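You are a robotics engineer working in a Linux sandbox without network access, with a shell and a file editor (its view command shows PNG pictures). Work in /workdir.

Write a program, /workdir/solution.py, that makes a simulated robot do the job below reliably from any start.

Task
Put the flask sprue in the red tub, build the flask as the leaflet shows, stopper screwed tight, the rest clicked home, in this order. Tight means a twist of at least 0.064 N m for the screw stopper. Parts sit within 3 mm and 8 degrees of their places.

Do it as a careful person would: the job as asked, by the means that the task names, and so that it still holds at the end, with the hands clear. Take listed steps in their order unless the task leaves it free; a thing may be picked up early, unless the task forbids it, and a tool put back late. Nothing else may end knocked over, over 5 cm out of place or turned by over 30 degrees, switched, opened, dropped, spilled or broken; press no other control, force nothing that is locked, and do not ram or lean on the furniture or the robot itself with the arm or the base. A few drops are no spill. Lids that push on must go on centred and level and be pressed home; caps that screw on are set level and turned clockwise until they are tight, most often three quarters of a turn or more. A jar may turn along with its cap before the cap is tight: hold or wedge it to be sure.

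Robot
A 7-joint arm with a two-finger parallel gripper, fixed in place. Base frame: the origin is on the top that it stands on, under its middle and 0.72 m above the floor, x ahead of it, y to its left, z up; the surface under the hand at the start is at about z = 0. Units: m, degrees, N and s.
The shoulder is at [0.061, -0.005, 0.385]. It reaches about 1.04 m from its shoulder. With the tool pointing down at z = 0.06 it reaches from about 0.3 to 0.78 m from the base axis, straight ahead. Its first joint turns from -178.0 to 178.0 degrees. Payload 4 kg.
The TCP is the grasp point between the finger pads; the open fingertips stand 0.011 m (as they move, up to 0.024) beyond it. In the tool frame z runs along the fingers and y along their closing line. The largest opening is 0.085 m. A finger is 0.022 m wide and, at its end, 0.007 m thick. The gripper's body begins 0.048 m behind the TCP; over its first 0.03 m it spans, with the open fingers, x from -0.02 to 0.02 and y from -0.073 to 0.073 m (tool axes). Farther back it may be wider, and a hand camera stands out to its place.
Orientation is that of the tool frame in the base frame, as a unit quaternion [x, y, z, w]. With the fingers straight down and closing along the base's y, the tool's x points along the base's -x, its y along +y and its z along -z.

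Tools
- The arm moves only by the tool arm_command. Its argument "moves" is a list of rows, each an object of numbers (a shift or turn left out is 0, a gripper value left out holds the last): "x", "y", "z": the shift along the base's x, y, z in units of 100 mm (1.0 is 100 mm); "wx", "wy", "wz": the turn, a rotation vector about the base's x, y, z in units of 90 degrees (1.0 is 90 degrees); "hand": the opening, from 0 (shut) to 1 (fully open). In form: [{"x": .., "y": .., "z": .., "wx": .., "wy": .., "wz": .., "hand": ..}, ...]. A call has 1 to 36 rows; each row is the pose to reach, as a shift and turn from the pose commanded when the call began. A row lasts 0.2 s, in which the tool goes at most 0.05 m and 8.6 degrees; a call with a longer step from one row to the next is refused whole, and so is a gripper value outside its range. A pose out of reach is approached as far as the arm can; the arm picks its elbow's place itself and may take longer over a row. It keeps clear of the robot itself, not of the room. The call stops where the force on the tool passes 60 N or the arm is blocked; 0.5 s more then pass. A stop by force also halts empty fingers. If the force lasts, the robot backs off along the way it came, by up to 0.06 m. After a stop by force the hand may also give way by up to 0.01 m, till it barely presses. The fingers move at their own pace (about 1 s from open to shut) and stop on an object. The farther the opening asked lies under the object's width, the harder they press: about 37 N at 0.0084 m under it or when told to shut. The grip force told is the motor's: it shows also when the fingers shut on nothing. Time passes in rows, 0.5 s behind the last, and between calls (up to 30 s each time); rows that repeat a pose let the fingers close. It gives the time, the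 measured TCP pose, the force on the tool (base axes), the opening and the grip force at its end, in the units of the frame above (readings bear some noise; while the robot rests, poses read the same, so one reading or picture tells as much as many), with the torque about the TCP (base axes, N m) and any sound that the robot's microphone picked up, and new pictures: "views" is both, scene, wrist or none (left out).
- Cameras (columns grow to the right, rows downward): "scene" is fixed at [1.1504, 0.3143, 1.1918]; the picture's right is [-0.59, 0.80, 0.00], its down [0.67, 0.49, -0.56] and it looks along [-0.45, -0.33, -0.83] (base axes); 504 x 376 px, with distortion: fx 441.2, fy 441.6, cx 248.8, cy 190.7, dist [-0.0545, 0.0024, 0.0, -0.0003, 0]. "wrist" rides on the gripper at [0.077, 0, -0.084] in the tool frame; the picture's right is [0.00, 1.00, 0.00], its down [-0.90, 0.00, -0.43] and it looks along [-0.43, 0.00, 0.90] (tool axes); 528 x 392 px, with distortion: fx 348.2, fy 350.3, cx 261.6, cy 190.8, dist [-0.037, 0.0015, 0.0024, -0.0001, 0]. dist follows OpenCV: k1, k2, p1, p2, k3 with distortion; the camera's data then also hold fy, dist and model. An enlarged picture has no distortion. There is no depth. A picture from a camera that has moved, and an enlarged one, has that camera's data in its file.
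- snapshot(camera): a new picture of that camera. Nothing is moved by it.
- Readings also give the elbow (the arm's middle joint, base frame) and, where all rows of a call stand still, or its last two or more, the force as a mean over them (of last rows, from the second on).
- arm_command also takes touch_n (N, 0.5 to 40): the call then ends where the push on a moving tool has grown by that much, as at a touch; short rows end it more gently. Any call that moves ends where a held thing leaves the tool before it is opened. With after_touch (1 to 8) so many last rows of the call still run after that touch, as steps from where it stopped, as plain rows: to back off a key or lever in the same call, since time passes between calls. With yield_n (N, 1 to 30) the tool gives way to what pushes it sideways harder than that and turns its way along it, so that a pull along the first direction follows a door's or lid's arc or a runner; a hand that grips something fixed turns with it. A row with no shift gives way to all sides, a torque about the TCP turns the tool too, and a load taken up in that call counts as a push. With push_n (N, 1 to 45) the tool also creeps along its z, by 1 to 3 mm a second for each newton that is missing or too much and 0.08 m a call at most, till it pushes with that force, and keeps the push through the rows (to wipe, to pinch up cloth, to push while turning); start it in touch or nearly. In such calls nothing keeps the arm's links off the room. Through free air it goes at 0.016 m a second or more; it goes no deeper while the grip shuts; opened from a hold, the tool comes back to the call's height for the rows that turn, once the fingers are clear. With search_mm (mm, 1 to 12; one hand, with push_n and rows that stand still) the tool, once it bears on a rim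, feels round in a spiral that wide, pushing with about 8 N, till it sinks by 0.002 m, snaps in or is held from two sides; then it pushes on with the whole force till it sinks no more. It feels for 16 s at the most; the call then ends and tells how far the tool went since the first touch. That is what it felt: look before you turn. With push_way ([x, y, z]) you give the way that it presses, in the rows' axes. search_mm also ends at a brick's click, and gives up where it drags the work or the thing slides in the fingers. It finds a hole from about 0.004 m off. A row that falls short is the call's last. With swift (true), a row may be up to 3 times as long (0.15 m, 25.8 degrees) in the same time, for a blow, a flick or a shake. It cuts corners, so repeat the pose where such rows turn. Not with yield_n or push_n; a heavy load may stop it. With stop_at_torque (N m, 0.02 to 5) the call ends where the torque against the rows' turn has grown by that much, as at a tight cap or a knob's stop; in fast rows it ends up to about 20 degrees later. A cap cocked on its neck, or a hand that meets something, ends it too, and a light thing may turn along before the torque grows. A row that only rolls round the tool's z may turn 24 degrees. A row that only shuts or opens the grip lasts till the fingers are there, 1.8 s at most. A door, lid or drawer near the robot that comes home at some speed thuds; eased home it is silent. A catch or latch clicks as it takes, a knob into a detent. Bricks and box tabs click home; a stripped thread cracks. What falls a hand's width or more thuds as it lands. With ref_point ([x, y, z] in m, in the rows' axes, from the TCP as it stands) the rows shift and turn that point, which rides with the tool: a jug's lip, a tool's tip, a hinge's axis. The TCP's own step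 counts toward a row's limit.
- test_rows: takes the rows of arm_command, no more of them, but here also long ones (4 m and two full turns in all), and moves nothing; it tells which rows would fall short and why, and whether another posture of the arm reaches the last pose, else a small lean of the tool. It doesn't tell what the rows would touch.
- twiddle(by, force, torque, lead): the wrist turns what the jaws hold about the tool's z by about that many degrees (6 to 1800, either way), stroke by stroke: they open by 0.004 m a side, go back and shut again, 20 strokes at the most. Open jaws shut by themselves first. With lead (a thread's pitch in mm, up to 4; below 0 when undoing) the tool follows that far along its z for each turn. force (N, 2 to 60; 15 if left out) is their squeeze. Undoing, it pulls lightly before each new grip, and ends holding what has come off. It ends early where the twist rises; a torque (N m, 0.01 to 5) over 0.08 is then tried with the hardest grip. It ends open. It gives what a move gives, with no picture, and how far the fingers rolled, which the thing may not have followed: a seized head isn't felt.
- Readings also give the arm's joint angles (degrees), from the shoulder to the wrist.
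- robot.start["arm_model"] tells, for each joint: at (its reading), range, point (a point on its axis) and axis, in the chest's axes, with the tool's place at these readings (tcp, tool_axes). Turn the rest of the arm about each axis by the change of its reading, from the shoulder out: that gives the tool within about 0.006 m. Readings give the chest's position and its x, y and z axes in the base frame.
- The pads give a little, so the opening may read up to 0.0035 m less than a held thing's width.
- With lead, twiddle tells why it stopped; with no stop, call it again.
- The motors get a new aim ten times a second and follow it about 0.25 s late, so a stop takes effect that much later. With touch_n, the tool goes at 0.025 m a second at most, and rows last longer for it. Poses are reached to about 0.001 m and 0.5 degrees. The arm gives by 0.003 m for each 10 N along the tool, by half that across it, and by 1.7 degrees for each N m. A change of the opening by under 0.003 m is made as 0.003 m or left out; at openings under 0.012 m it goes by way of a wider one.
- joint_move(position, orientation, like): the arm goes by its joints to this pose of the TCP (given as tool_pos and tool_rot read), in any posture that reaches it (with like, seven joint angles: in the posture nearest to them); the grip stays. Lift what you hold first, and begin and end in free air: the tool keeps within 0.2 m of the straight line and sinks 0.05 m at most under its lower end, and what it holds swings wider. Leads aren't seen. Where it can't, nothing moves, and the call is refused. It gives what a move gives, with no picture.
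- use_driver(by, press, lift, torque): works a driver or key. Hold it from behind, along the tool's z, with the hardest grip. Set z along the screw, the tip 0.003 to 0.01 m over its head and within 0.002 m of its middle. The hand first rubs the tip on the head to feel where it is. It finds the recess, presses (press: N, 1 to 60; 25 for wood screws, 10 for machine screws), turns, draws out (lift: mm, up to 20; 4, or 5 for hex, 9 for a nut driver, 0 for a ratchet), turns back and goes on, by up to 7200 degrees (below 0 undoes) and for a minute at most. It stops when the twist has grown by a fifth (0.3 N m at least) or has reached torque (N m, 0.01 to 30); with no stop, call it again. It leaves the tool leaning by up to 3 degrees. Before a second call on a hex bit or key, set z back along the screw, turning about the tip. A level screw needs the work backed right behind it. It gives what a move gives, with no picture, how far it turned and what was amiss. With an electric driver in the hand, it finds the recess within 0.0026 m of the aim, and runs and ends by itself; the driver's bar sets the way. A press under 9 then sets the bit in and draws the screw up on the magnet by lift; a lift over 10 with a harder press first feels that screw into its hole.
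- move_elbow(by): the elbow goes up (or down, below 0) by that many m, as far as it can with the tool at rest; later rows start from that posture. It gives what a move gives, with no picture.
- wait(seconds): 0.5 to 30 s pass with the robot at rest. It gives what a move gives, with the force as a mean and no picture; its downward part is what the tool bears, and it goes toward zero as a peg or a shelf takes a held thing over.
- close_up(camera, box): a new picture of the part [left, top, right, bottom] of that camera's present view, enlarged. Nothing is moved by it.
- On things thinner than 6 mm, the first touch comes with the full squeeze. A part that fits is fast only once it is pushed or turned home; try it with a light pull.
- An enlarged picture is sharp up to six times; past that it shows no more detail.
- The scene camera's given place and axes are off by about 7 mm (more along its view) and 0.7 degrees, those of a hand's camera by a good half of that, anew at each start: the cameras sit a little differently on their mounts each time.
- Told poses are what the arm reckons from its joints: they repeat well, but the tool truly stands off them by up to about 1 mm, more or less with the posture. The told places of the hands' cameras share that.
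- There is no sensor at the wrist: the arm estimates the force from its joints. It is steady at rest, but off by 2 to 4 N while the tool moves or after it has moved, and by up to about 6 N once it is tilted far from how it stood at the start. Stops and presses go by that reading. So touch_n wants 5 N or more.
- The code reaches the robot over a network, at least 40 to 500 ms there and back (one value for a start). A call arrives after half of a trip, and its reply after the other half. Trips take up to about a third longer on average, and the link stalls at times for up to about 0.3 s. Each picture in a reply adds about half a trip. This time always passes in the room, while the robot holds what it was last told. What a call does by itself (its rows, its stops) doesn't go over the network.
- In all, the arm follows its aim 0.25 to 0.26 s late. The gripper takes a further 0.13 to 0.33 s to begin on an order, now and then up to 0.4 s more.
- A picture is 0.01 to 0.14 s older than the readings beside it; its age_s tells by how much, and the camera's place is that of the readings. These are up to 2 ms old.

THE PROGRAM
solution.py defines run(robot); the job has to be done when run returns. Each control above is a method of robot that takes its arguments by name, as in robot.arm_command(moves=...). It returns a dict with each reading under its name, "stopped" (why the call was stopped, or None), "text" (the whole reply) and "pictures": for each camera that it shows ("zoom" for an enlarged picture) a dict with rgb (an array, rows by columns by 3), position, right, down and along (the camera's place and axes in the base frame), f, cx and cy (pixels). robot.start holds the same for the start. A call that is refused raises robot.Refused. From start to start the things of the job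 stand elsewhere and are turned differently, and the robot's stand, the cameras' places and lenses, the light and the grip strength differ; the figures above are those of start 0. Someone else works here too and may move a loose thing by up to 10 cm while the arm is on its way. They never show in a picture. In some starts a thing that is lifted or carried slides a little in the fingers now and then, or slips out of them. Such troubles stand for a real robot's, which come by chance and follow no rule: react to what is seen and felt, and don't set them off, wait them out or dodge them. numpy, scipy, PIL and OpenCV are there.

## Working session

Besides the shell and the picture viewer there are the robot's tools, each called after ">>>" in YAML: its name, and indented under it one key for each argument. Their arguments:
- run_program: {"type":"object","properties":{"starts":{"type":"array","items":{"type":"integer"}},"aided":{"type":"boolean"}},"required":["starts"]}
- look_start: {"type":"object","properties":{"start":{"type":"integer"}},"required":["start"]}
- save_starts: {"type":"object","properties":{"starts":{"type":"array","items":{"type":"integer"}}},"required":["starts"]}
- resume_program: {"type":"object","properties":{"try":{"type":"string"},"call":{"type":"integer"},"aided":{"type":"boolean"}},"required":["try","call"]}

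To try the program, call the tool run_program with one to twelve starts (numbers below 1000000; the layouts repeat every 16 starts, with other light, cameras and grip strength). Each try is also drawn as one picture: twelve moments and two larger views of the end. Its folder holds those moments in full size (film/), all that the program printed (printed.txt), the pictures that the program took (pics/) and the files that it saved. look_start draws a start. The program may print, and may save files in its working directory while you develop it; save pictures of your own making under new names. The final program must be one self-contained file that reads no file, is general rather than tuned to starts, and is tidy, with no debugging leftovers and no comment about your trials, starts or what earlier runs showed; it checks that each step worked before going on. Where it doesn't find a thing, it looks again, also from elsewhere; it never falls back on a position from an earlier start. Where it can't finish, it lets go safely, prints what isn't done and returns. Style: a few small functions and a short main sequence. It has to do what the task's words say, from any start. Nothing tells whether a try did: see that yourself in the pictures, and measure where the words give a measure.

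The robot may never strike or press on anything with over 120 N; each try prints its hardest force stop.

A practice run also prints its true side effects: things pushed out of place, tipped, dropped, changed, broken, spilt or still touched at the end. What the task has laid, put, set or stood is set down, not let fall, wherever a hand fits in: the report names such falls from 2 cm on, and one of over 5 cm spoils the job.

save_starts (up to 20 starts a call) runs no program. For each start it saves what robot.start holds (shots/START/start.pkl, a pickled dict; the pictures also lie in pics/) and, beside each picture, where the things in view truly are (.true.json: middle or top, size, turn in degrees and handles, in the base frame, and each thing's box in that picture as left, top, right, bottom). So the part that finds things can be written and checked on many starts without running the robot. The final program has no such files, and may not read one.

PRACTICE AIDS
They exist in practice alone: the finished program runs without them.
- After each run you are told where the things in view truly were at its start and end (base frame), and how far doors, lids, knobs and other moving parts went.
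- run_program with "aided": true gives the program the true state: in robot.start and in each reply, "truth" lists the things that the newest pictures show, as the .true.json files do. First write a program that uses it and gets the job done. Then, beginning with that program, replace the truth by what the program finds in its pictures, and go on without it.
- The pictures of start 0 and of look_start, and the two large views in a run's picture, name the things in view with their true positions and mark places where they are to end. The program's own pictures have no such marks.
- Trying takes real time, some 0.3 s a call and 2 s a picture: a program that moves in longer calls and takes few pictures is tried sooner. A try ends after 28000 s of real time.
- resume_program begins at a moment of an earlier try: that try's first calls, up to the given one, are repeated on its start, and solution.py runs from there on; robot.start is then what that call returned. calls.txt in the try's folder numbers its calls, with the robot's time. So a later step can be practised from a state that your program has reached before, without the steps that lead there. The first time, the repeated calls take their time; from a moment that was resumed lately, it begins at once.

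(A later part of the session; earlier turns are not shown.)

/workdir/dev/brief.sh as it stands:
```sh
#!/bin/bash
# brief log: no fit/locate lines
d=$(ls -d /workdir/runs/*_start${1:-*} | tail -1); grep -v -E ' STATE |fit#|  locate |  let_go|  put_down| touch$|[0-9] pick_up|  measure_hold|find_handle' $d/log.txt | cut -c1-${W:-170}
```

>>> resume_program:
  try: "043_start3"
  call: 60
  aided: true

```text
start 3: the program ran to its end; ended at 317 s after 112 calls; force stops 0; side effects: none; picture: runs/044_start3/film.png
truly, at the start (base frame, m): flask sprue middle [0.315, 0.23, 0.216], turned 165.0 degrees; red tub top [0.122, 0.333, 0.004], turned -172.0 degrees; flask foot middle [0.889, 0.233, 0.01], turned -28.0 degrees; liner cushion middle [0.612, 0.166, 0.01], turned -38.0 degrees; steel liner middle [0.665, 0.277, 0.085], turned 26.0 degrees; rubber collar middle [0.761, 0.139, 0.005], turned 116.0 degrees; tea strainer middle [0.752, 0.385, 0.019], turned -53.0 degrees; stopper spring middle [0.208, 0.386, 0.01], turned 33.0 degrees; inner cup middle [0.425, 0.472, 0.015], turned 139.0 degrees; small flask shell middle [0.298, 0.234, 0.098], turned 165.0 degrees; neck gasket middle [0.2, 0.507, 0.004], turned 56.0 degrees; screw stopper middle [0.091, 0.483, 0.013], turned 146.0 degrees; pouring button middle [0.41, 0.163, 0.008], turned -16.0 degrees; flask cup middle [0.269, 0.387, 0.026], turned 94.0 degrees; leaflet middle [0.453, 0.011, 0.133], turned -178.0 degrees
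truly, at the end (base frame, m): flask sprue middle [0.316, 0.227, 0.216], turned -161.0 degrees; red tub top [0.122, 0.333, 0.004], turned -172.0 degrees; flask foot middle [0.889, 0.233, 0.01], turned -28.0 degrees; liner cushion middle [0.612, 0.166, 0.01], turned -38.0 degrees; steel liner middle [0.665, 0.277, 0.085], turned 26.0 degrees; rubber collar middle [0.761, 0.139, 0.005], turned 116.0 degrees; tea strainer middle [0.752, 0.385, 0.019], turned -53.0 degrees; stopper spring middle [0.208, 0.386, 0.01], turned 33.0 degrees; inner cup middle [0.425, 0.472, 0.015], turned 139.0 degrees; small flask shell middle [0.299, 0.222, 0.098], turned -161.0 degrees; neck gasket middle [0.2, 0.507, 0.004], turned 56.0 degrees; screw stopper middle [0.091, 0.483, 0.013], turned 146.0 degrees; pouring button middle [0.41, 0.163, 0.008], turned -16.0 degrees; flask cup middle [0.269, 0.387, 0.026], turned 94.0 degrees; leaflet middle [0.453, 0.011, 0.133], turned -178.0 degrees; red tub middle [0.122, 0.333, 0.023], turned -172.0 degrees
```

```bash
cd /workdir && W=190 dev/brief.sh 3 | sed 's/  */ /g; s/sprue//'
```

```text
 10 126 measure_shell 0.248 -> None | (315.6 229.9 0.0)y165 TRUE(314.9 229.5 0.5) y165.0 t0
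 10 126 towards 225 -1
 17 142 touch (0.2 0.1 -0.6) F [-1.3 -1. 1.3] T [0.31, -0.16, -0.06] w 0.0217 TRUE(314.9 229.5 0.5) y165.0 t0  [0.315, 0.23, 0.216] 0 []
 19 145 pre (0.3 0.2 -1.0) F [-1.7 -1.5 6.9] T [0.27, -0.1, -0.04] w 0.0217 TRUE(314.9 229.5 0.5) y165.0 t0  [0.315, 0.23, 0.216] 0 []
 21 147 grip (1.3 1.2 0.3) F [-0.9 0.2 9.4] T [0.2, -0.16, -0.12] w 0.0084 TRUE(315.4 229.9 0.5) y173.0 t0  [0.315, 0.23, 0.216] 0 []
 23 150 lever0 (0.8 0.7 0.3) F [0.2 0. 9.1] T [0.14, -0.1, -0.11] w 0.0084 TRUE(315.4 229.9 0.5) y173.0 t0  [0.315, 0.23, 0.216] 0 []
 25 152 lever1 (0.1 0.0 0.4) F [1.2 1.2 6.5] T [0.19, -0.09, -0.15] w 0.0084 TRUE(315.4 229.9 0.5) y173.0 t0  [0.315, 0.23, 0.216] 0 []
 27 155 lever2 (-0.2 -0.3 0.3) F [ 0.9 -0.2 6.8] T [0.23, -0.08, -0.17] w 0.0084 TRUE(315.4 229.9 0.5) y173.0 t0  [0.315, 0.23, 0.216] 0 []
 29 157 lever3 (-0.8 -0.9 0.1) F [0.9 0.5 5.4] T [0.2, -0.08, -0.21] w 0.0084 TRUE(315.4 229.9 0.5) y173.0 t0  [0.315, 0.23, 0.216] 0 []
 31 160 lever4 (-1.2 -1.1 0.1) F [-0.1 0.9 4.8] T [0.21, -0.04, -0.06] w 0.0084 TRUE(315.4 230.9 0.5) y173.0 t0  [0.315, 0.23, 0.216] 0 []
 33 162 lever5 (-2.8 -1.9 0.3) F [0.8 0.4 3.3] T [0.2, 0.11, -0.04] w 0.0084 TRUE(314.4 229.9 0.5) y173.0 t0  [0.314, 0.23, 0.216] 0 []
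 44 188 measure_shell 0.248 -> None | (316.9 229.4 0.0)y176 TRUE(316.4 229.5 0.5) y175.0 t0
 51 205 touch (-0.2 0.4 -0.6) F [-0.5 -0.3 2.2] T [0.2, -0.14, 0.02] w 0.022 TRUE(316.4 229.5 0.5) y175.0 t0  [0.316, 0.23, 0.216] 0 []
 52 207 arm {'push_n': 15} (314.5 227.5 213.2) F [-1.9, -1.6, 16.0] w22.4
 53 208 pre (-0.1 0.4 -1.5) F [-1.9 -1.5 16.2] T [0.05, 0.05, 0.04] w 0.0224 TRUE(316.4 229.5 0.5) y175.0 t0  [0.316, 0.23, 0.216] 0 []
 55 212 grip (0.3 1.3 -1.5) F [-2.1 1.3 12.7] T [0.17, -0.09, 0.01] w 0.0084 TRUE(314.4 229.1 0.5) y-173.0 t0  [0.315, 0.229, 0.216] 0 []
 57 214 lever0 (0.0 0.9 -1.5) F [-1.6 0. 12.1] T [0.19, -0.1, 0.01] w 0.0084 TRUE(314.4 229.1 0.5) y-173.0 t0  [0.315, 0.229, 0.216] 0 []
 59 216 lever1 (-0.3 0.5 -1.6) F [-1.5 -0.6 11.5] T [0.22, 0.01, -0.03] w 0.0084 TRUE(314.4 229.1 0.5) y-173.0 t0  [0.315, 0.229, 0.216] 0 []
 61 219 lever2 (-0.7 0.2 -1.6) F [-1.5 -0.7 12.3] T [0.27, 0.08, -0.05] w 0.0084 TRUE(314.4 229.1 0.5) y-173.0 t0  [0.315, 0.229, 0.216] 0 []
 63 222 lever3 (-1.5 -0.5 -1.5) F [-1. -0.3 9.4] T [0.2, 0.07, -0.04] w 0.0084 TRUE(314.4 229.1 0.5) y-173.0 t0  [0.315, 0.229, 0.216] 0 []
 65 224 lever4 (-1.9 -0.7 -1.5) F [-0.9 0.2 9.6] T [0.15, 0.03, -0.1] w 0.0084 TRUE(314.4 229.1 0.5) y-173.0 t0  [0.315, 0.229, 0.216] 0 []
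 67 226 lever5 (-2.1 -1.3 -1.4) F [-2. -0.5 7.9] T [0.13, 0.14, -0.09] w 0.0084 TRUE(314.4 229.1 0.5) y-173.0 t0  [0.315, 0.229, 0.216] 0 []
 78 253 measure_shell 0.248 -> None | (316.2 228.6 0.0)y-169 TRUE(315.3 228.7 0.5) y-171.0 t0
 85 269 touch (0.6 -0.2 -0.9) F [-0.2 -0.8 2.9] T [0.4, -0.02, -0.02] w 0.0217 TRUE(315.3 228.7 0.5) y-171.0 t0  [0.316, 0.228, 0.216] 0 []
 86 271 arm {'push_n': 28} (315.2 226.9 212.1) F [-0.1, -2.2, 27.4] w22.4
 87 272 pre (1.3 0.6 -2.6) F [ 0. -2.1 27.4] T [0.1, 0.25, -0.07] w 0.0224 TRUE(315.3 228.7 0.5) y-171.0 t0  [0.316, 0.229, 0.216] 0 []
 89 276 grip (1.4 2.2 -4.3) F [-0.5 0.5 22.4] T [0.34, 0.17, -0.4] w 0.0105 TRUE(315.1 227.9 0.5) y-167.0 t0  [0.315, 0.228, 0.216] 0 []
 91 278 lever0 (1.1 1.8 -4.2) F [ 0.1 0.5 20.3] T [0.32, 0.33, -0.46] w 0.0105 TRUE(315.1 227.9 0.5) y-167.0 t0  [0.315, 0.228, 0.216] 1 []
 93 281 lever1 (0.6 1.1 -4.2) F [ 0.2 0.5 20.3] T [0.24, 0.39, -0.4] w 0.0105 TRUE(315.1 227.9 0.5) y-167.0 t0  [0.315, 0.228, 0.216] 1 []
 95 283 lever2 (0.3 0.8 -4.0) F [-0.7 1. 20.6] T [0.13, 0.36, -0.45] w 0.0101 TRUE(315.1 227.9 0.5) y-167.0 t0  [0.315, 0.228, 0.216] 1 []
 97 286 lever3 (-0.2 0.5 -3.9) F [-0.4 1.4 20. ] T [0.1, 0.43, -0.47] w 0.0101 TRUE(315.1 227.9 0.5) y-167.0 t0  [0.315, 0.228, 0.216] 1 []
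 99 288 lever4 (-0.6 0.1 -3.7) F [ 0. 1.3 18.1] T [0.18, 0.45, -0.46] w 0.0101 TRUE(315.1 227.9 0.5) y-167.0 t0  [0.315, 0.228, 0.216] 1 []
101 291 lever5 (-1.1 -0.3 -3.7) F [-0.4 1.1 17.6] T [0.26, 0.5, -0.51] w 0.0101 TRUE(315.1 227.9 0.5) y-167.0 t0  [0.315, 0.228, 0.216] 1 []
112 317 measure_shell 0.248 -> None | (316.3 227.6 0.0)y-159 TRUE(315.5 227.7 0.5) y-161.0 t0
112 317 END
```

```bash
cd /workdir && ls && cat build.sh && wc -l src/*.py dev/*
```

```text
build.sh
dev
pics
runs
shots
solution.py
src
start0
tmp
#!/bin/bash
# usage: build.sh [extra files appended]
cd /workdir; cat src/*.py "$@" > solution.py; python -c "import ast;ast.parse(open('solution.py').read())"
    89 src/00_head.py
   116 src/10_geom.py
    81 src/20_arm.py
   160 src/30_plan.py
   176 src/40_see.py
   168 src/45_find.py
   181 src/50_handle.py
   302 src/60_job.py
    17 dev/aided.py
    47 dev/base0.py
     3 dev/brief.sh
    35 dev/cal0.py
   144 dev/exp_lib.py
     6 dev/fits.py
    47 dev/lay.py
     3 dev/log.sh
    35 dev/mech.py
    22 dev/mech2.py
    12 dev/mont.py
     3 dev/odd.sh
    36 dev/plansim.py
    29 dev/prof.py
     3 dev/rng.sh
     1 dev/start13.py
     3 dev/state.sh
   111 dev/trace.py
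  1830 total
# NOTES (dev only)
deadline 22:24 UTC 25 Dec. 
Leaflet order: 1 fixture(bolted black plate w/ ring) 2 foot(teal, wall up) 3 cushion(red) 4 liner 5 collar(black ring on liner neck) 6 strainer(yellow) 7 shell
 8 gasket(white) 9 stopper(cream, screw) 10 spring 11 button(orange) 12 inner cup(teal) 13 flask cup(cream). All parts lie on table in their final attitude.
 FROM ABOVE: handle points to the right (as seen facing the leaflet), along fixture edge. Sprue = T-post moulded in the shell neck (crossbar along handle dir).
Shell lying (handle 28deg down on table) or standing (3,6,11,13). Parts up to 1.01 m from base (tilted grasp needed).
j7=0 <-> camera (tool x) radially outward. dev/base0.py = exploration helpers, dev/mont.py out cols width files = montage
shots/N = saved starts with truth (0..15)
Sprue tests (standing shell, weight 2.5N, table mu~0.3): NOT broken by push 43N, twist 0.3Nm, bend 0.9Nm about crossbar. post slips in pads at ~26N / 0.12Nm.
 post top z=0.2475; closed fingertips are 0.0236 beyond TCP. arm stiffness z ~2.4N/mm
Profiles mm (r,z): foot base r49 z0-8, wall 41.4-43.2 top20, floor~5, inner ring 21.8-24.2 top14.2 | cushion r20.5 chamf 19@20 dish 13@20,12@17 | liner r39, shoulder flat r27.2@155.3, neck r19 top169 inner 14.8/16.2
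 collar 27/19.4 h10 | strainer flange 19.1 z30-36,18.2@37, inner13, body14.4 | spring 6.6/4.2 h20 | inner cup 25, 23.2@30 | gasket 22/16.4 h8 | stopper r21 z11-25 recess 12.4/11.4 floor20 hole7
 button 11, 10@16 | cup 34.6 z0-22, 28.8@50, 27.1@52.  Fixture bolts at +-53.2mm (bright hex tops z~8) -> hand-eye calibration targets (need lateral offsets too).
close_up returns no readings. Real time ~0.25 s per sim s + 2 s/picture. Elbow wanders when rolling the tool in rows; joint_move(like) resets.
```

```bash
cd /workdir && cat src/00_head.py src/10_geom.py src/20_arm.py src/30_plan.py
```

```text
"""Take the sprue out of the flask's shell, put it in the tub and build the flask on its fixture."""
import contextlib
import itertools
import re
from dataclasses import dataclass

import cv2
import numpy as np
from scipy.optimize import least_squares
from scipy.spatial.transform import Rotation


class Trouble(Exception):
    """A step did not work."""


# ---------------------------------------------------------------- the parts

# Ranges of brightness, redness and blueness, counted from those of the table.
COLOURS = {
    "wood": [(-0.9, 0.45), (-0.07, 0.08), (-0.11, 0.08)],
    "red": [(-1.6, 0.2), (0.33, 0.9), (-0.06, 0.25)],
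    "orange": [(-0.6, 0.6), (0.12, 0.5), (-0.5, -0.02)],
    "yellow": [(-0.7, 0.8), (-0.15, 0.14), (-0.9, -0.22)],
    "teal": [(-1.0, 0.55), (-0.9, -0.27), (0.1, 0.35)],
    "mint": [(-0.1, 0.9), (-0.7, -0.27), (0.1, 0.35)],
    "white": [(0.3, 1.2), (-0.25, -0.08), (-0.02, 0.3)],
    "paper": [(-0.5, 0.8), (-0.22, -0.09), (0.04, 0.25)],
    "black": [(-2.5, -0.15), (-0.24, -0.08), (0.1, 0.3)],
    "steel": [(-2.5, 1.2), (-0.25, -0.1), (0.12, 0.3)],
}


@dataclass
class Part:
    """A turned part. Its section is in mm; entry, release and seat count from the table, all else from its underside."""
    colour: str
    section: list
    width: float            # across the place where it is gripped
    tip: float              # height of the fingertips in that grip
    entry: float            # where it first meets the flask
    seat: float             # where it is home
    release: float = 0.0    # where it is let go, if the fingers cannot follow it home
    aside: float = 0.0      # from its axis to the grip, if it is taken by its wall
    play: float = 0.014     # how much wider the hand opens round it
    snap: float = 0.0       # the push that clicks it home
    press: float = None     # the opening at which the fingertips bear on its top
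    yaws: tuple = tuple(range(0, 360, 15))      # the ways round that the hand may take it

    def __post_init__(self):
        self.section = np.array(self.section) / 1000
        self.radius, self.height = self.section.max(axis=0)
        self.sharp = 0.07 if self.height > 0.18 else 0.12
        self.release, self.opening = self.release or self.seat, min(self.width + self.play, 0.085)


PARTS = {
    "foot": Part("teal", [(0, 0), (49, 0), (49, 8), (43.2, 8), (43.2, 20), (41.4, 20), (41.4, 4), (24.2, 4),
                          (24.2, 14.2), (21.8, 14.2), (21.8, 4), (0, 4)],
                 width=0.0042, tip=0.011, entry=0.013, seat=0.006, aside=0.0422, play=0.01),
    "cushion": Part("red", [(0, 0), (20.5, 0), (20.5, 18.5), (19, 20), (13, 20), (12, 17), (0, 17)],
                    width=0.041, tip=0.012, entry=0.0205, seat=0.010, press=0.022),
    "liner": Part("steel", [(0, 0), (39, 0), (39, 131), (37, 141), (33, 149), (27.2, 155.3), (19, 155.3), (19, 169),
                            (16.2, 169), (14.8, 167.5), (14.8, 156), (36, 130), (36, 10), (0, 10)],
                  width=0.038, tip=0.157, entry=0.031, seat=0.0225),
    "collar": Part("black", [(19.4, 0), (27, 0), (27, 10), (19.4, 10)],
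                   width=0.0105, tip=0.005, entry=0.1915, seat=0.178, release=0.1865, aside=0.0217, play=0.01, press=0.042),
    "strainer": Part("yellow", [(0, 0), (14.4, 0), (14.4, 30), (19.1, 30), (19.1, 36), (18.2, 37), (13, 37), (13, 2), (0, 2)],
                     width=0.038, tip=0.029, entry=0.1915, seat=0.1615, press=0.022),
    "shell": Part("mint", [(45, 0), (48, 0), (48, 138), (46.3, 150), (43.2, 160), (39, 170), (34.4, 178.5), (31, 178.5),
                           (31, 185), (29.5, 186.5), (25.5, 186.5), (25.5, 195), (24.2, 195), (22.3, 192.5), (22.3, 185.5),
                           (20.6, 185), (20.6, 179), (31, 174), (45, 138)],
                  width=0.0515, tip=0.1875, entry=0.199, seat=0.014, snap=22.0, yaws=(60, 75, 90, 105, 120, 240, 255, 270, 285, 300)),
    "gasket": Part("white", [(16.4, 0), (22, 0), (22, 8), (16.4, 8)],
                   width=0.0092, tip=0.004, entry=0.209, seat=0.199, release=0.205, aside=0.0174, play=0.008, snap=30.0, press=0.021),
    "stopper": Part("white", [(0, 0), (16, 0), (16, 11), (21, 11), (21, 25), (12.4, 25), (11.4, 24), (11.4, 20), (7, 20),
                              (7, 10), (0, 10)],
                    width=0.042, tip=0.015, entry=0.209, seat=0.2005, release=0.2065),
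    "spring": Part("steel", [(4.2, 0), (6.6, 0), (6.6, 20), (4.2, 20)],
                   width=0.013, tip=0.012, entry=0.226, seat=0.211, release=0.2135),
    "button": Part("orange", [(0, 0), (11, 0), (11, 15), (10, 16), (0, 16)],
                   width=0.022, tip=0.007, entry=0.231, seat=0.220, snap=12.0, press=0.0),
    "inner cup": Part("teal", [(0, 0), (25, 0), (25, 28.2), (23.2, 30), (0, 30)],
                      width=0.050, tip=0.012, entry=0.236, seat=0.209, press=0.0),
    "cup": Part("white", [(0, 0), (34.6, 0), (34.6, 22), (28.8, 38), (28.8, 50), (27.1, 52), (0, 52)],
                width=0.069, tip=0.009, entry=0.239, seat=0.194, snap=14.0, press=0.0),
}


# ---------------------------------------------------------------- geometry

UP = np.array([0.0, 0.0, 1.0])
SHOULDER = np.array([0.06, 0.0, 0.385])
UPPER_ARM, FOREARM, HAND = 0.4208, 0.3143, 0.3095
CAMERA_AT = np.array([0.077, 0.0, -0.0845])
CAMERA_AXES = np.array([[0.0, -0.903, -0.43], [1.0, 0.0, 0.0], [0.0, -0.43, 0.903]])


def turn(axis, degrees):
    axis = np.asarray(axis, float)
    return Rotation.from_rotvec(axis / np.linalg.norm(axis) * np.radians(degrees)).as_matrix()


def heading(degrees):
    return np.array([np.cos(np.radians(degrees)), np.sin(np.radians(degrees)), 0.0])


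def bearing(vector):
    return np.degrees(np.arctan2(vector[1], vector[0]))


def wrap(degrees):
    return (degrees + 180.0) % 360.0 - 180.0


def attitude(yaw, lean=0.0):
    """Tool axes with a level closing line, the camera towards yaw and the fingers leaning that way."""
    out, s, c = heading(yaw), np.sin(np.radians(lean)), np.cos(np.radians(lean))
    return np.column_stack([c * out + s * UP, [out[1], -out[0], 0.0], s * out - c * UP])


def yaw_and_lean(axes):
    yaw = bearing(axes[:, 1]) + 90.0
    return yaw, np.degrees(np.arctan2(axes[:, 2] @ heading(yaw), -axes[2, 2]))


class Thing:
    """Where a thing is: the middle of its underside and its axes. Tilted by 90 degrees, its top points along its yaw."""

    def __init__(self, at, yaw=0.0, tilt=0.0, spin=0.0, axes=None):
        self.at = np.array(at, float)
        self.axes = turn(UP, yaw) @ turn([0, 1, 0], tilt) @ turn(UP, spin) if axes is None else axes
        self.lying = abs(self.axes[2, 2]) < 0.7
        self.yaw = bearing(self.axes[:, 2 if self.lying else 0])

    def point(self, height):
        return self.at + height * self.axes[:, 2]

    def seen_from(self, position, axes):
        return Thing(axes.T @ (self.at - position), axes=axes.T @ self.axes)

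    def carried_to(self, position, axes):
        return Thing(position + axes @ self.at, axes=axes @ self.axes)


def carrying(hold, place):
    """The tool pose at which a thing, held so, is at this place."""
    axes = place.axes @ hold.axes.T
    return place.at - axes @ hold.at, axes


def fingertip(opening):
    """How far the fingertips stand beyond the TCP at this opening."""
    return np.sqrt(0.0575 ** 2 - (opening / 2 - 0.0057) ** 2) - 0.0328


def posture(position, axes, like=(0.0,) * 7):
    """The joint angles for this tool pose with the elbow up and the wrist turned most like that."""
    arm = position - HAND * axes[:, 2] - SHOULDER
    span = np.linalg.norm(arm)
    bend = np.arccos(np.clip((span ** 2 - UPPER_ARM ** 2 - FOREARM ** 2) / (2 * UPPER_ARM * FOREARM), -1.0, 1.0))
    lift = np.arccos(arm[2] / span) - np.arctan2(FOREARM * np.sin(bend), UPPER_ARM + FOREARM * np.cos(bend))
    local = attitude(bearing(arm), 180.0 - np.degrees(lift + bend)).T @ axes
    wrists = [np.degrees([np.arctan2(side * local[1, 2], -side * local[0, 2]),
                          side * np.arccos(np.clip(local[2, 2], -1.0, 1.0)),
                          np.arctan2(side * local[2, 1], side * local[2, 0])]) for side in (1, -1)]
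    wrist = min(wrists, key=lambda angles: abs(angles[0] - like[4]))
    return np.r_[bearing(arm), np.degrees(lift), 0.0, np.degrees(bend), wrist]


def stance(joints):
    """Tool position, tool axes, elbow and wrist at these joint angles."""
    angles = np.radians(joints) * [1, 1, -1, 1, -1, 1, -1]
    axes, points = np.eye(3), [SHOULDER]
    for length, pair in zip((UPPER_ARM, FOREARM, HAND), angles[:6].reshape(3, 2)):
        axes = axes @ Rotation.from_euler("ZY", pair).as_matrix()
        points.append(points[-1] + length * axes[:, 2])
    return points[3], axes @ turn(UP, 180.0 - joints[6]), points[1], points[2]


def within_reach(position, axes):
    """The nearest position on the same level at which the wrist is neither too far nor too near."""
    arm = position - HAND * axes[:, 2] - SHOULDER
    least, most = np.sqrt(np.maximum(np.array([0.272, 0.724]) ** 2 - arm[2] ** 2, 0.01))
    out = np.hypot(arm[0], arm[1])
    return position + heading(bearing(arm)) * (np.clip(out, least, most) - out)


def supple(position, axes, margin=0.0):
    """Whether the wrist's joints stay clear of their ends at this pose."""
    return (np.abs(posture(position, axes)[4:]) < np.array([170.0, 114.0, 170.0]) - margin).all()


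def reachable(position, axes):
    """Whether the tool can take this pose and rise from it."""
    return all(np.allclose(within_reach(p, axes), p) and supple(p, axes, [20, 3, 3]) for p in (position, position + 0.06 * UP))


def line(start, end, step):
    """The poses from one pose to another, close enough together to be the rows of a move."""
    shift, spin = end[0] - start[0], Rotation.from_matrix(end[1] @ start[1].T).as_rotvec()
    count = int(max(np.linalg.norm(shift) / step, np.degrees(np.linalg.norm(spin)) / 7.5)) + 1
    return [(start[0] + shift * k, Rotation.from_rotvec(spin * k).as_matrix() @ start[1]) for k in np.arange(1, count + 1) / count]


# ---------------------------------------------------------------- the arm

class Arm:
    """The robot's controls in metres and tool axes, with the latest readings and sounds."""

    def __init__(self, robot):
        self.robot, self.heard, self.mount, self.lens = robot, [], np.zeros(6), robot.start["pictures"]["wrist"]
        self.holding, self.hold = None, None
        self.read(robot.start)

    def read(self, reply):
        self.position = np.array(reply["tool_pos"])
        self.axes = Rotation.from_quat(reply["tool_rot"]).as_matrix()
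        self.force = np.array(reply["wrist_force"])
        self.opening, self.squeeze, self.joints = reply["grip_width"], reply["finger_force"], reply["joint angles"]
        self.stopped = reply["stopped"] or ("out of reach" if "out of reach" in reply["text"] else None)
        self.heard += re.findall(r"heard: (.*)", reply["text"])
        return reply

    def follow(self, poses, opening=None, step=0.04, **options):
        """Pass through the poses along straight lines. False if the arm was stopped on the way."""
        poses = [pose for leg in zip([(self.position, self.axes), *poses], poses) for pose in line(*leg, step)]
        for first in range(0, len(poses), 36):
            rows = []
            for position, axes in poses[first:first + 36]:
                spin = Rotation.from_matrix(axes @ self.axes.T).as_rotvec(degrees=True)
                numbers = np.r_[(position - self.position) * 10, spin / 90].tolist()
                rows.append(dict(zip(("x", "y", "z", "wx", "wy", "wz"), numbers)))
                if opening is not None:
                    rows[-1]["hand"] = float(np.clip(opening / 0.085, 0.0, 1.0))
            self.read(self.robot.arm_command(moves=rows, **options))
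            if self.stopped:
                return False
        return True

    def move(self, position, axes=None, step=0.03, **options):
        return self.follow([(position, self.axes if axes is None else axes)], step=step, **options)

    def settle(self, position, axes):
        """Go there, then make up for what the arm fell short."""
        return self.move(position, axes) and self.move(position, axes)

    def rise(self, by, **options):
        return self.move(self.position + by * UP, **options)

    def grip(self, opening):
        self.follow([(self.position, self.axes)], opening=opening)

    def gripping(self):
        return self.squeeze > 5 and self.opening > 0.001

    def push(self, force, rows=6, **options):
        """Press straight down with this force."""
        self.follow([(self.position, self.axes)] * rows, push_n=force, push_way=[0, 0, -1], **options)

    def swing(self, goal, near_enough=1.0):
        """Go to this posture by the joints, in short legs, so that the elbow stays up."""
        way = np.abs(goal - self.joints)
        for joints in np.linspace(self.joints, goal, int(way[:6].max() / 50) + 2)[1:] if way.max() > near_enough else ():
            position, axes = stance(joints)[:2]
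            try:
                self.read(self.robot.joint_move(position=position.tolist(), like=joints.tolist(),
                                                orientation=Rotation.from_matrix(axes).as_quat().tolist()))
            except self.robot.Refused:
                self.move(position, axes)
            if self.stopped:
                return False
        return True

    def look(self, at=None, size=0.0):
        """A picture from the hand's camera, enlarged to show a ball of this size round that point."""
        rows, across = self.lens["rgb"].shape[:2]
        box = np.array([0, 0, across, rows])
        if at is not None:
            seen = (at - self.position - self.axes @ CAMERA_AT) @ self.axes @ CAMERA_AXES
            half = np.clip(self.lens["f"] * size / 2 / seen[2] / rows, 0.085, 0.5) * box[2:]
            middle = np.clip(seen[:2] / seen[2] * self.lens["f"] + box[2:] / 2, half, box[2:] - half)
            box = np.r_[middle - half, middle + half].astype(int)
        return View(self.robot.close_up(camera="wrist", box=box.tolist())["pictures"]["zoom"], self)


# ---------------------------------------------------------------- room to move

ENOUGH = 0.005
STAND = ([(0.06, 0.0, 0.055, 0.42), (-0.07, 0.165, 0.04, 2.0), (0.0, 0.0, 0.125, 0.06)]
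         + [(0.085, y, 0.028, 0.1) for y in np.linspace(-0.12, 0.2, 17)]
         + [(x, y, 0.028, 0.1) for x in np.linspace(-0.08, 0.06, 8) for y in (-0.12, 0.2)])


def columns(name, thing):
    """Upright cylinders (x, y, radius, top) that cover the thing; with the leaflet, the wall behind it too."""
    if name == "leaflet":
        spots = [(-0.012 - back, b, 0.018, 0.04 + 0.235 * min(1, back / 0.14))
                 for back in np.linspace(0, 0.17, 8) for b in np.linspace(-0.2, 0.2, 17)]
        spots += [(-0.24, b, 0.04, 2.0) for b in np.linspace(-0.7, 0.7, 29)]
    elif name == "tub":
        spots = [(a, b, 0.013, 0.046) for a in np.linspace(-0.047, 0.047, 7) for b in np.linspace(-0.047, 0.047, 7)]
    elif name == "fixture":
        spots = [(a, b, 0.012, 0.0105 if min(abs(a), abs(b)) > 0.05 else 0.006)
                 for a in np.linspace(-0.055, 0.055, 8) for b in np.linspace(-0.055, 0.055, 8)] + [(0, 0, 0.056, 0.013)]
    elif name == "shell" and thing.lying:
        spots = ([(a, b, 0.025, 0.097) for a in np.linspace(0.018, 0.135, 7) for b in (-0.024, 0.024)]
                 + [(0.15, 0, 0.042, 0.09), (0.172, 0, 0.03, 0.078)]
                 + [(a, 0, 0.007, 0.053) for a in np.linspace(0.2, 0.245, 6)]
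                 + [(a, b, 0.015, 0.04) for a in np.linspace(0.055, 0.13, 5) for b in (-0.066, 0.066)])
    elif thing.lying:
        part = PARTS[name]
        spots = [(a, 0, part.radius, 2 * part.radius) for a in np.linspace(0.1, 0.9, 5) * part.height]
    elif name == "shell":
        spots = [(0, 0, 0.049, 0.17), (0, 0, 0.038, 0.187), (0, 0, 0.03, 0.195), (0, 0, 0.006, 0.248),
                 (0.06, 0, 0.012, 0.143), (0.078, 0, 0.012, 0.143)]
    elif name == "liner":
        spots = [(0, 0, 0.039, 0.156), (0, 0, 0.02, 0.169)]
    else:
        spots = [(0, 0, PARTS[name].radius, PARTS[name].height)]
    ahead, left, base = heading(thing.yaw), heading(thing.yaw + 90), 0.0 if thing.lying else thing.at[2]
    return [(*(thing.at + a * ahead + b * left)[:2], radius, base + top) for a, b, radius, top in spots]


def obstacles(things, but=()):
    return np.array(STAND + [c for name, thing in things.items() if name not in but for c in columns(name, thing)])


def hand_balls(opening):
    """Balls (x, y, z, radius) in the tool frame that cover the fingers, the gripper, the cameras and the wrist."""
    tip, half = fingertip(opening), opening / 2
    finger = [(half + 0.006, tip - back, 0.0065) for back in (0.006, 0.016, 0.027)]
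    finger += [(half + 0.017, tip - 0.047, 0.012), (0.034 + 0.62 * half, -0.052, 0.013), (0.048 + 0.25 * half, -0.075, 0.013)]
    balls = [(x, side * y, z, radius) for y, z, radius in finger for x in (-0.006, 0.006) for side in (-1, 1)]
    balls += [(0, y, -0.07, 0.021) for y in (-0.018, 0.018)] + [(0.06, y, -0.148, 0.026) for y in (-0.022, 0.022)]
    balls += [(-0.044, 0, -0.102, 0.02), (0.084, 0, -0.095, 0.02), (0, 0, -0.125, 0.04)]
    return np.array(balls + [(0, 0, z, 0.045) for z in (-0.17, -0.215, -0.26, -0.31)])


def gap(balls, blocks):
    """The least distance between the balls and the cylinders."""
    across = np.hypot(balls[:, None, 0] - blocks[:, 0], balls[:, None, 1] - blocks[:, 1]) - blocks[:, 2]
    return (np.maximum(across, balls[:, None, 2] - blocks[:, 3]) - balls[:, None, 3]).min()


def room(position, axes, opening, blocks):
    """How far hand and forearm stay from the obstacles, and all but the fingers from the table."""
    elbow, wrist = stance(posture(position, axes))[2:]
    balls = hand_balls(opening)
    balls[:, :3] = position + balls[:, :3] @ axes.T
    balls = np.vstack([balls, np.c_[np.linspace(wrist, elbow, 6), np.full(6, 0.048)]])
    return min(gap(balls, blocks), (balls[12:, 2] - balls[12:, 3]).min())


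def climb(position, axes, height):
    """Poses straight up to this height, drawn in where the arm is too short, as far as the wrist can follow."""
    levels = np.linspace(position[2], height, int((height - position[2]) / 0.035) + 2)
    poses = [(within_reach(np.r_[position[:2], z], axes), axes) for z in levels]
    return poses[:1] + list(itertools.takewhile(lambda pose: supple(*pose), poses[1:]))


def travel(arm, position, axes, blocks, opening=None):
    """Rise, swing over everything and come down at the pose."""
    widest, load = max(arm.opening, opening or 0.0), load_balls(arm.holding, arm.hold)

    def clearance(at, turned):
        balls = np.c_[at + load[:, :3] @ turned.T, load[:, 3]]
        return min((balls[:, 2] - balls[:, 3]).min(), gap(balls, blocks), room(at, turned, widest, blocks), 0.02)

    best = -np.inf
    for height in max(arm.position[2], position[2]) + np.arange(0.0, 0.5, 0.02):
        ways = climb(arm.position, arm.axes, height), climb(position, axes, height)[::-1]
        path = np.linspace(posture(*ways[0][-1], arm.joints), posture(*ways[1][0]), 24)
        least = min(clearance(*stance(joints)[:2]) for joints in path)
        if least > best + 0.002:
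            best, (up, down), goal = least, ways, path[-1]
        if best > 0.0175:
            break
    if not (arm.follow(up[1:]) and arm.swing(posture(*up[-1], arm.joints), 12.0) and arm.swing(goal)
            and arm.follow(down, None if arm.holding else opening)):
        raise Trouble(f"the arm was stopped on its way: {arm.stopped}")


def load_balls(name, hold):
    """Balls in the tool frame that cover what the hand holds."""
    if name not in PARTS:
        return np.array([[0.0, 0.0, 0.01, 0.035 if name else 0.015]])
    part = PARTS[name]
    balls = [(*hold.point(height), part.radius) for height in np.linspace(part.radius, max(part.radius, part.tip), 4)]
    return np.array(balls + ([(*hold.point(0.09), 0.088)] if name == "shell" else []))


def grip_pose(part, thing, yaw, lean):
    """Where the tool stands when it holds the part. Yaw and lean count in the part's own axes."""
    axes, side = attitude(yaw, lean), 1.0 if lean >= 0 else -1.0
    beyond = np.interp(abs(lean), [0, 45, 65, 80], [-0.011, -0.001, 0.004, 0.013])
    corner = part.tip * UP + side * beyond * heading(yaw)
    position = corner + axes @ [side * 0.011, part.aside, -fingertip(part.width)]
    return thing.at + thing.axes @ position, thing.axes @ axes


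def ease(pose, opening, blocks):
    """The room round the hand, as far as it matters, less a little for a twisted wrist."""
    if not reachable(*pose):
        return -1.0
    return min(room(*pose, opening, blocks), 0.018) - 1e-5 * np.abs(posture(*pose)[4::2]).sum()


def best_grip(part, places, blocks, lean=0):
    """The easiest grip with this lean that suits all these places, as (ease, yaw, lean)."""
    yaws = [bearing(-places[0].axes[2]) + 180 * (lean < 0)] if places[0].lying else part.yaws
    return max((min(ease(grip_pose(part, place, yaw, lean), part.opening, blocks) for place in places), yaw, lean) for yaw in yaws)


def grips(name, thing, blocks):
    """The grips (ease, yaw, lean) that leave room for the hand: the roomy ones with the best lean first."""
    sizes = ((80, 85, 90, 75) if name == "shell" else (45, 55, 35)) if thing.lying else range(0, 66, 10)
    found = [grip for size in sizes
             for grip in sorted((best_grip(PARTS[name], [thing], blocks, lean) for lean in {size, -size}), reverse=True)]
    return sorted((grip for grip in found if grip[0] > 0.001), key=lambda grip: -min(grip[0], ENOUGH))


def best_turn(part, hold, spot, blocks):
    """The easiest way to have the held part stand at this spot, as (ease, place)."""
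    places = [Thing(spot, yaw) for yaw in range(0, 360, 15)]
    return max(((ease(carrying(hold, place), part.opening, blocks), place) for place in places), key=lambda pair: pair[0])


def free_place(name, hold, table, blocks, near):
    """A roomy place on the table, near these points, where the held part can be set down and taken from straight above; or None."""
    part, grid = PARTS[name], level_grid((0.12, -0.7), (0.8, 0.7), cell=0.015).reshape(-1, 3)
    spots = np.array([spot for spot in grid
                      if 0.3 < np.linalg.norm((spot - SHOULDER)[:2]) < 0.66 and inside(table, spot) > part.radius + 0.03])
    wide = blocks[:, 2] + 0.03 * (blocks[:, 3] > 0.08) + 0.04 * (name == "shell") * (blocks[:, 3] > 0.03)
    gaps = (np.linalg.norm(spots[:, None, :2] - blocks[:, :2], axis=2) - wide).min(axis=1) - part.radius
    merit = np.minimum(gaps, 0.035) - 0.02 * sum(np.linalg.norm(spots - point, axis=1) for point in near)
    best = 0.0, None
    for index in [index for index in np.argsort(-merit) if gaps[index] > 0.008][:80]:
        free, place = best_turn(part, hold, spots[index], blocks)
        free = min(free, best_grip(part, [place], blocks)[0] - ENOUGH / 2)
        best = (free, place) if free > best[0] + 0.001 else best
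        if free > 1.4 * ENOUGH:
            break
    return best[1]
```

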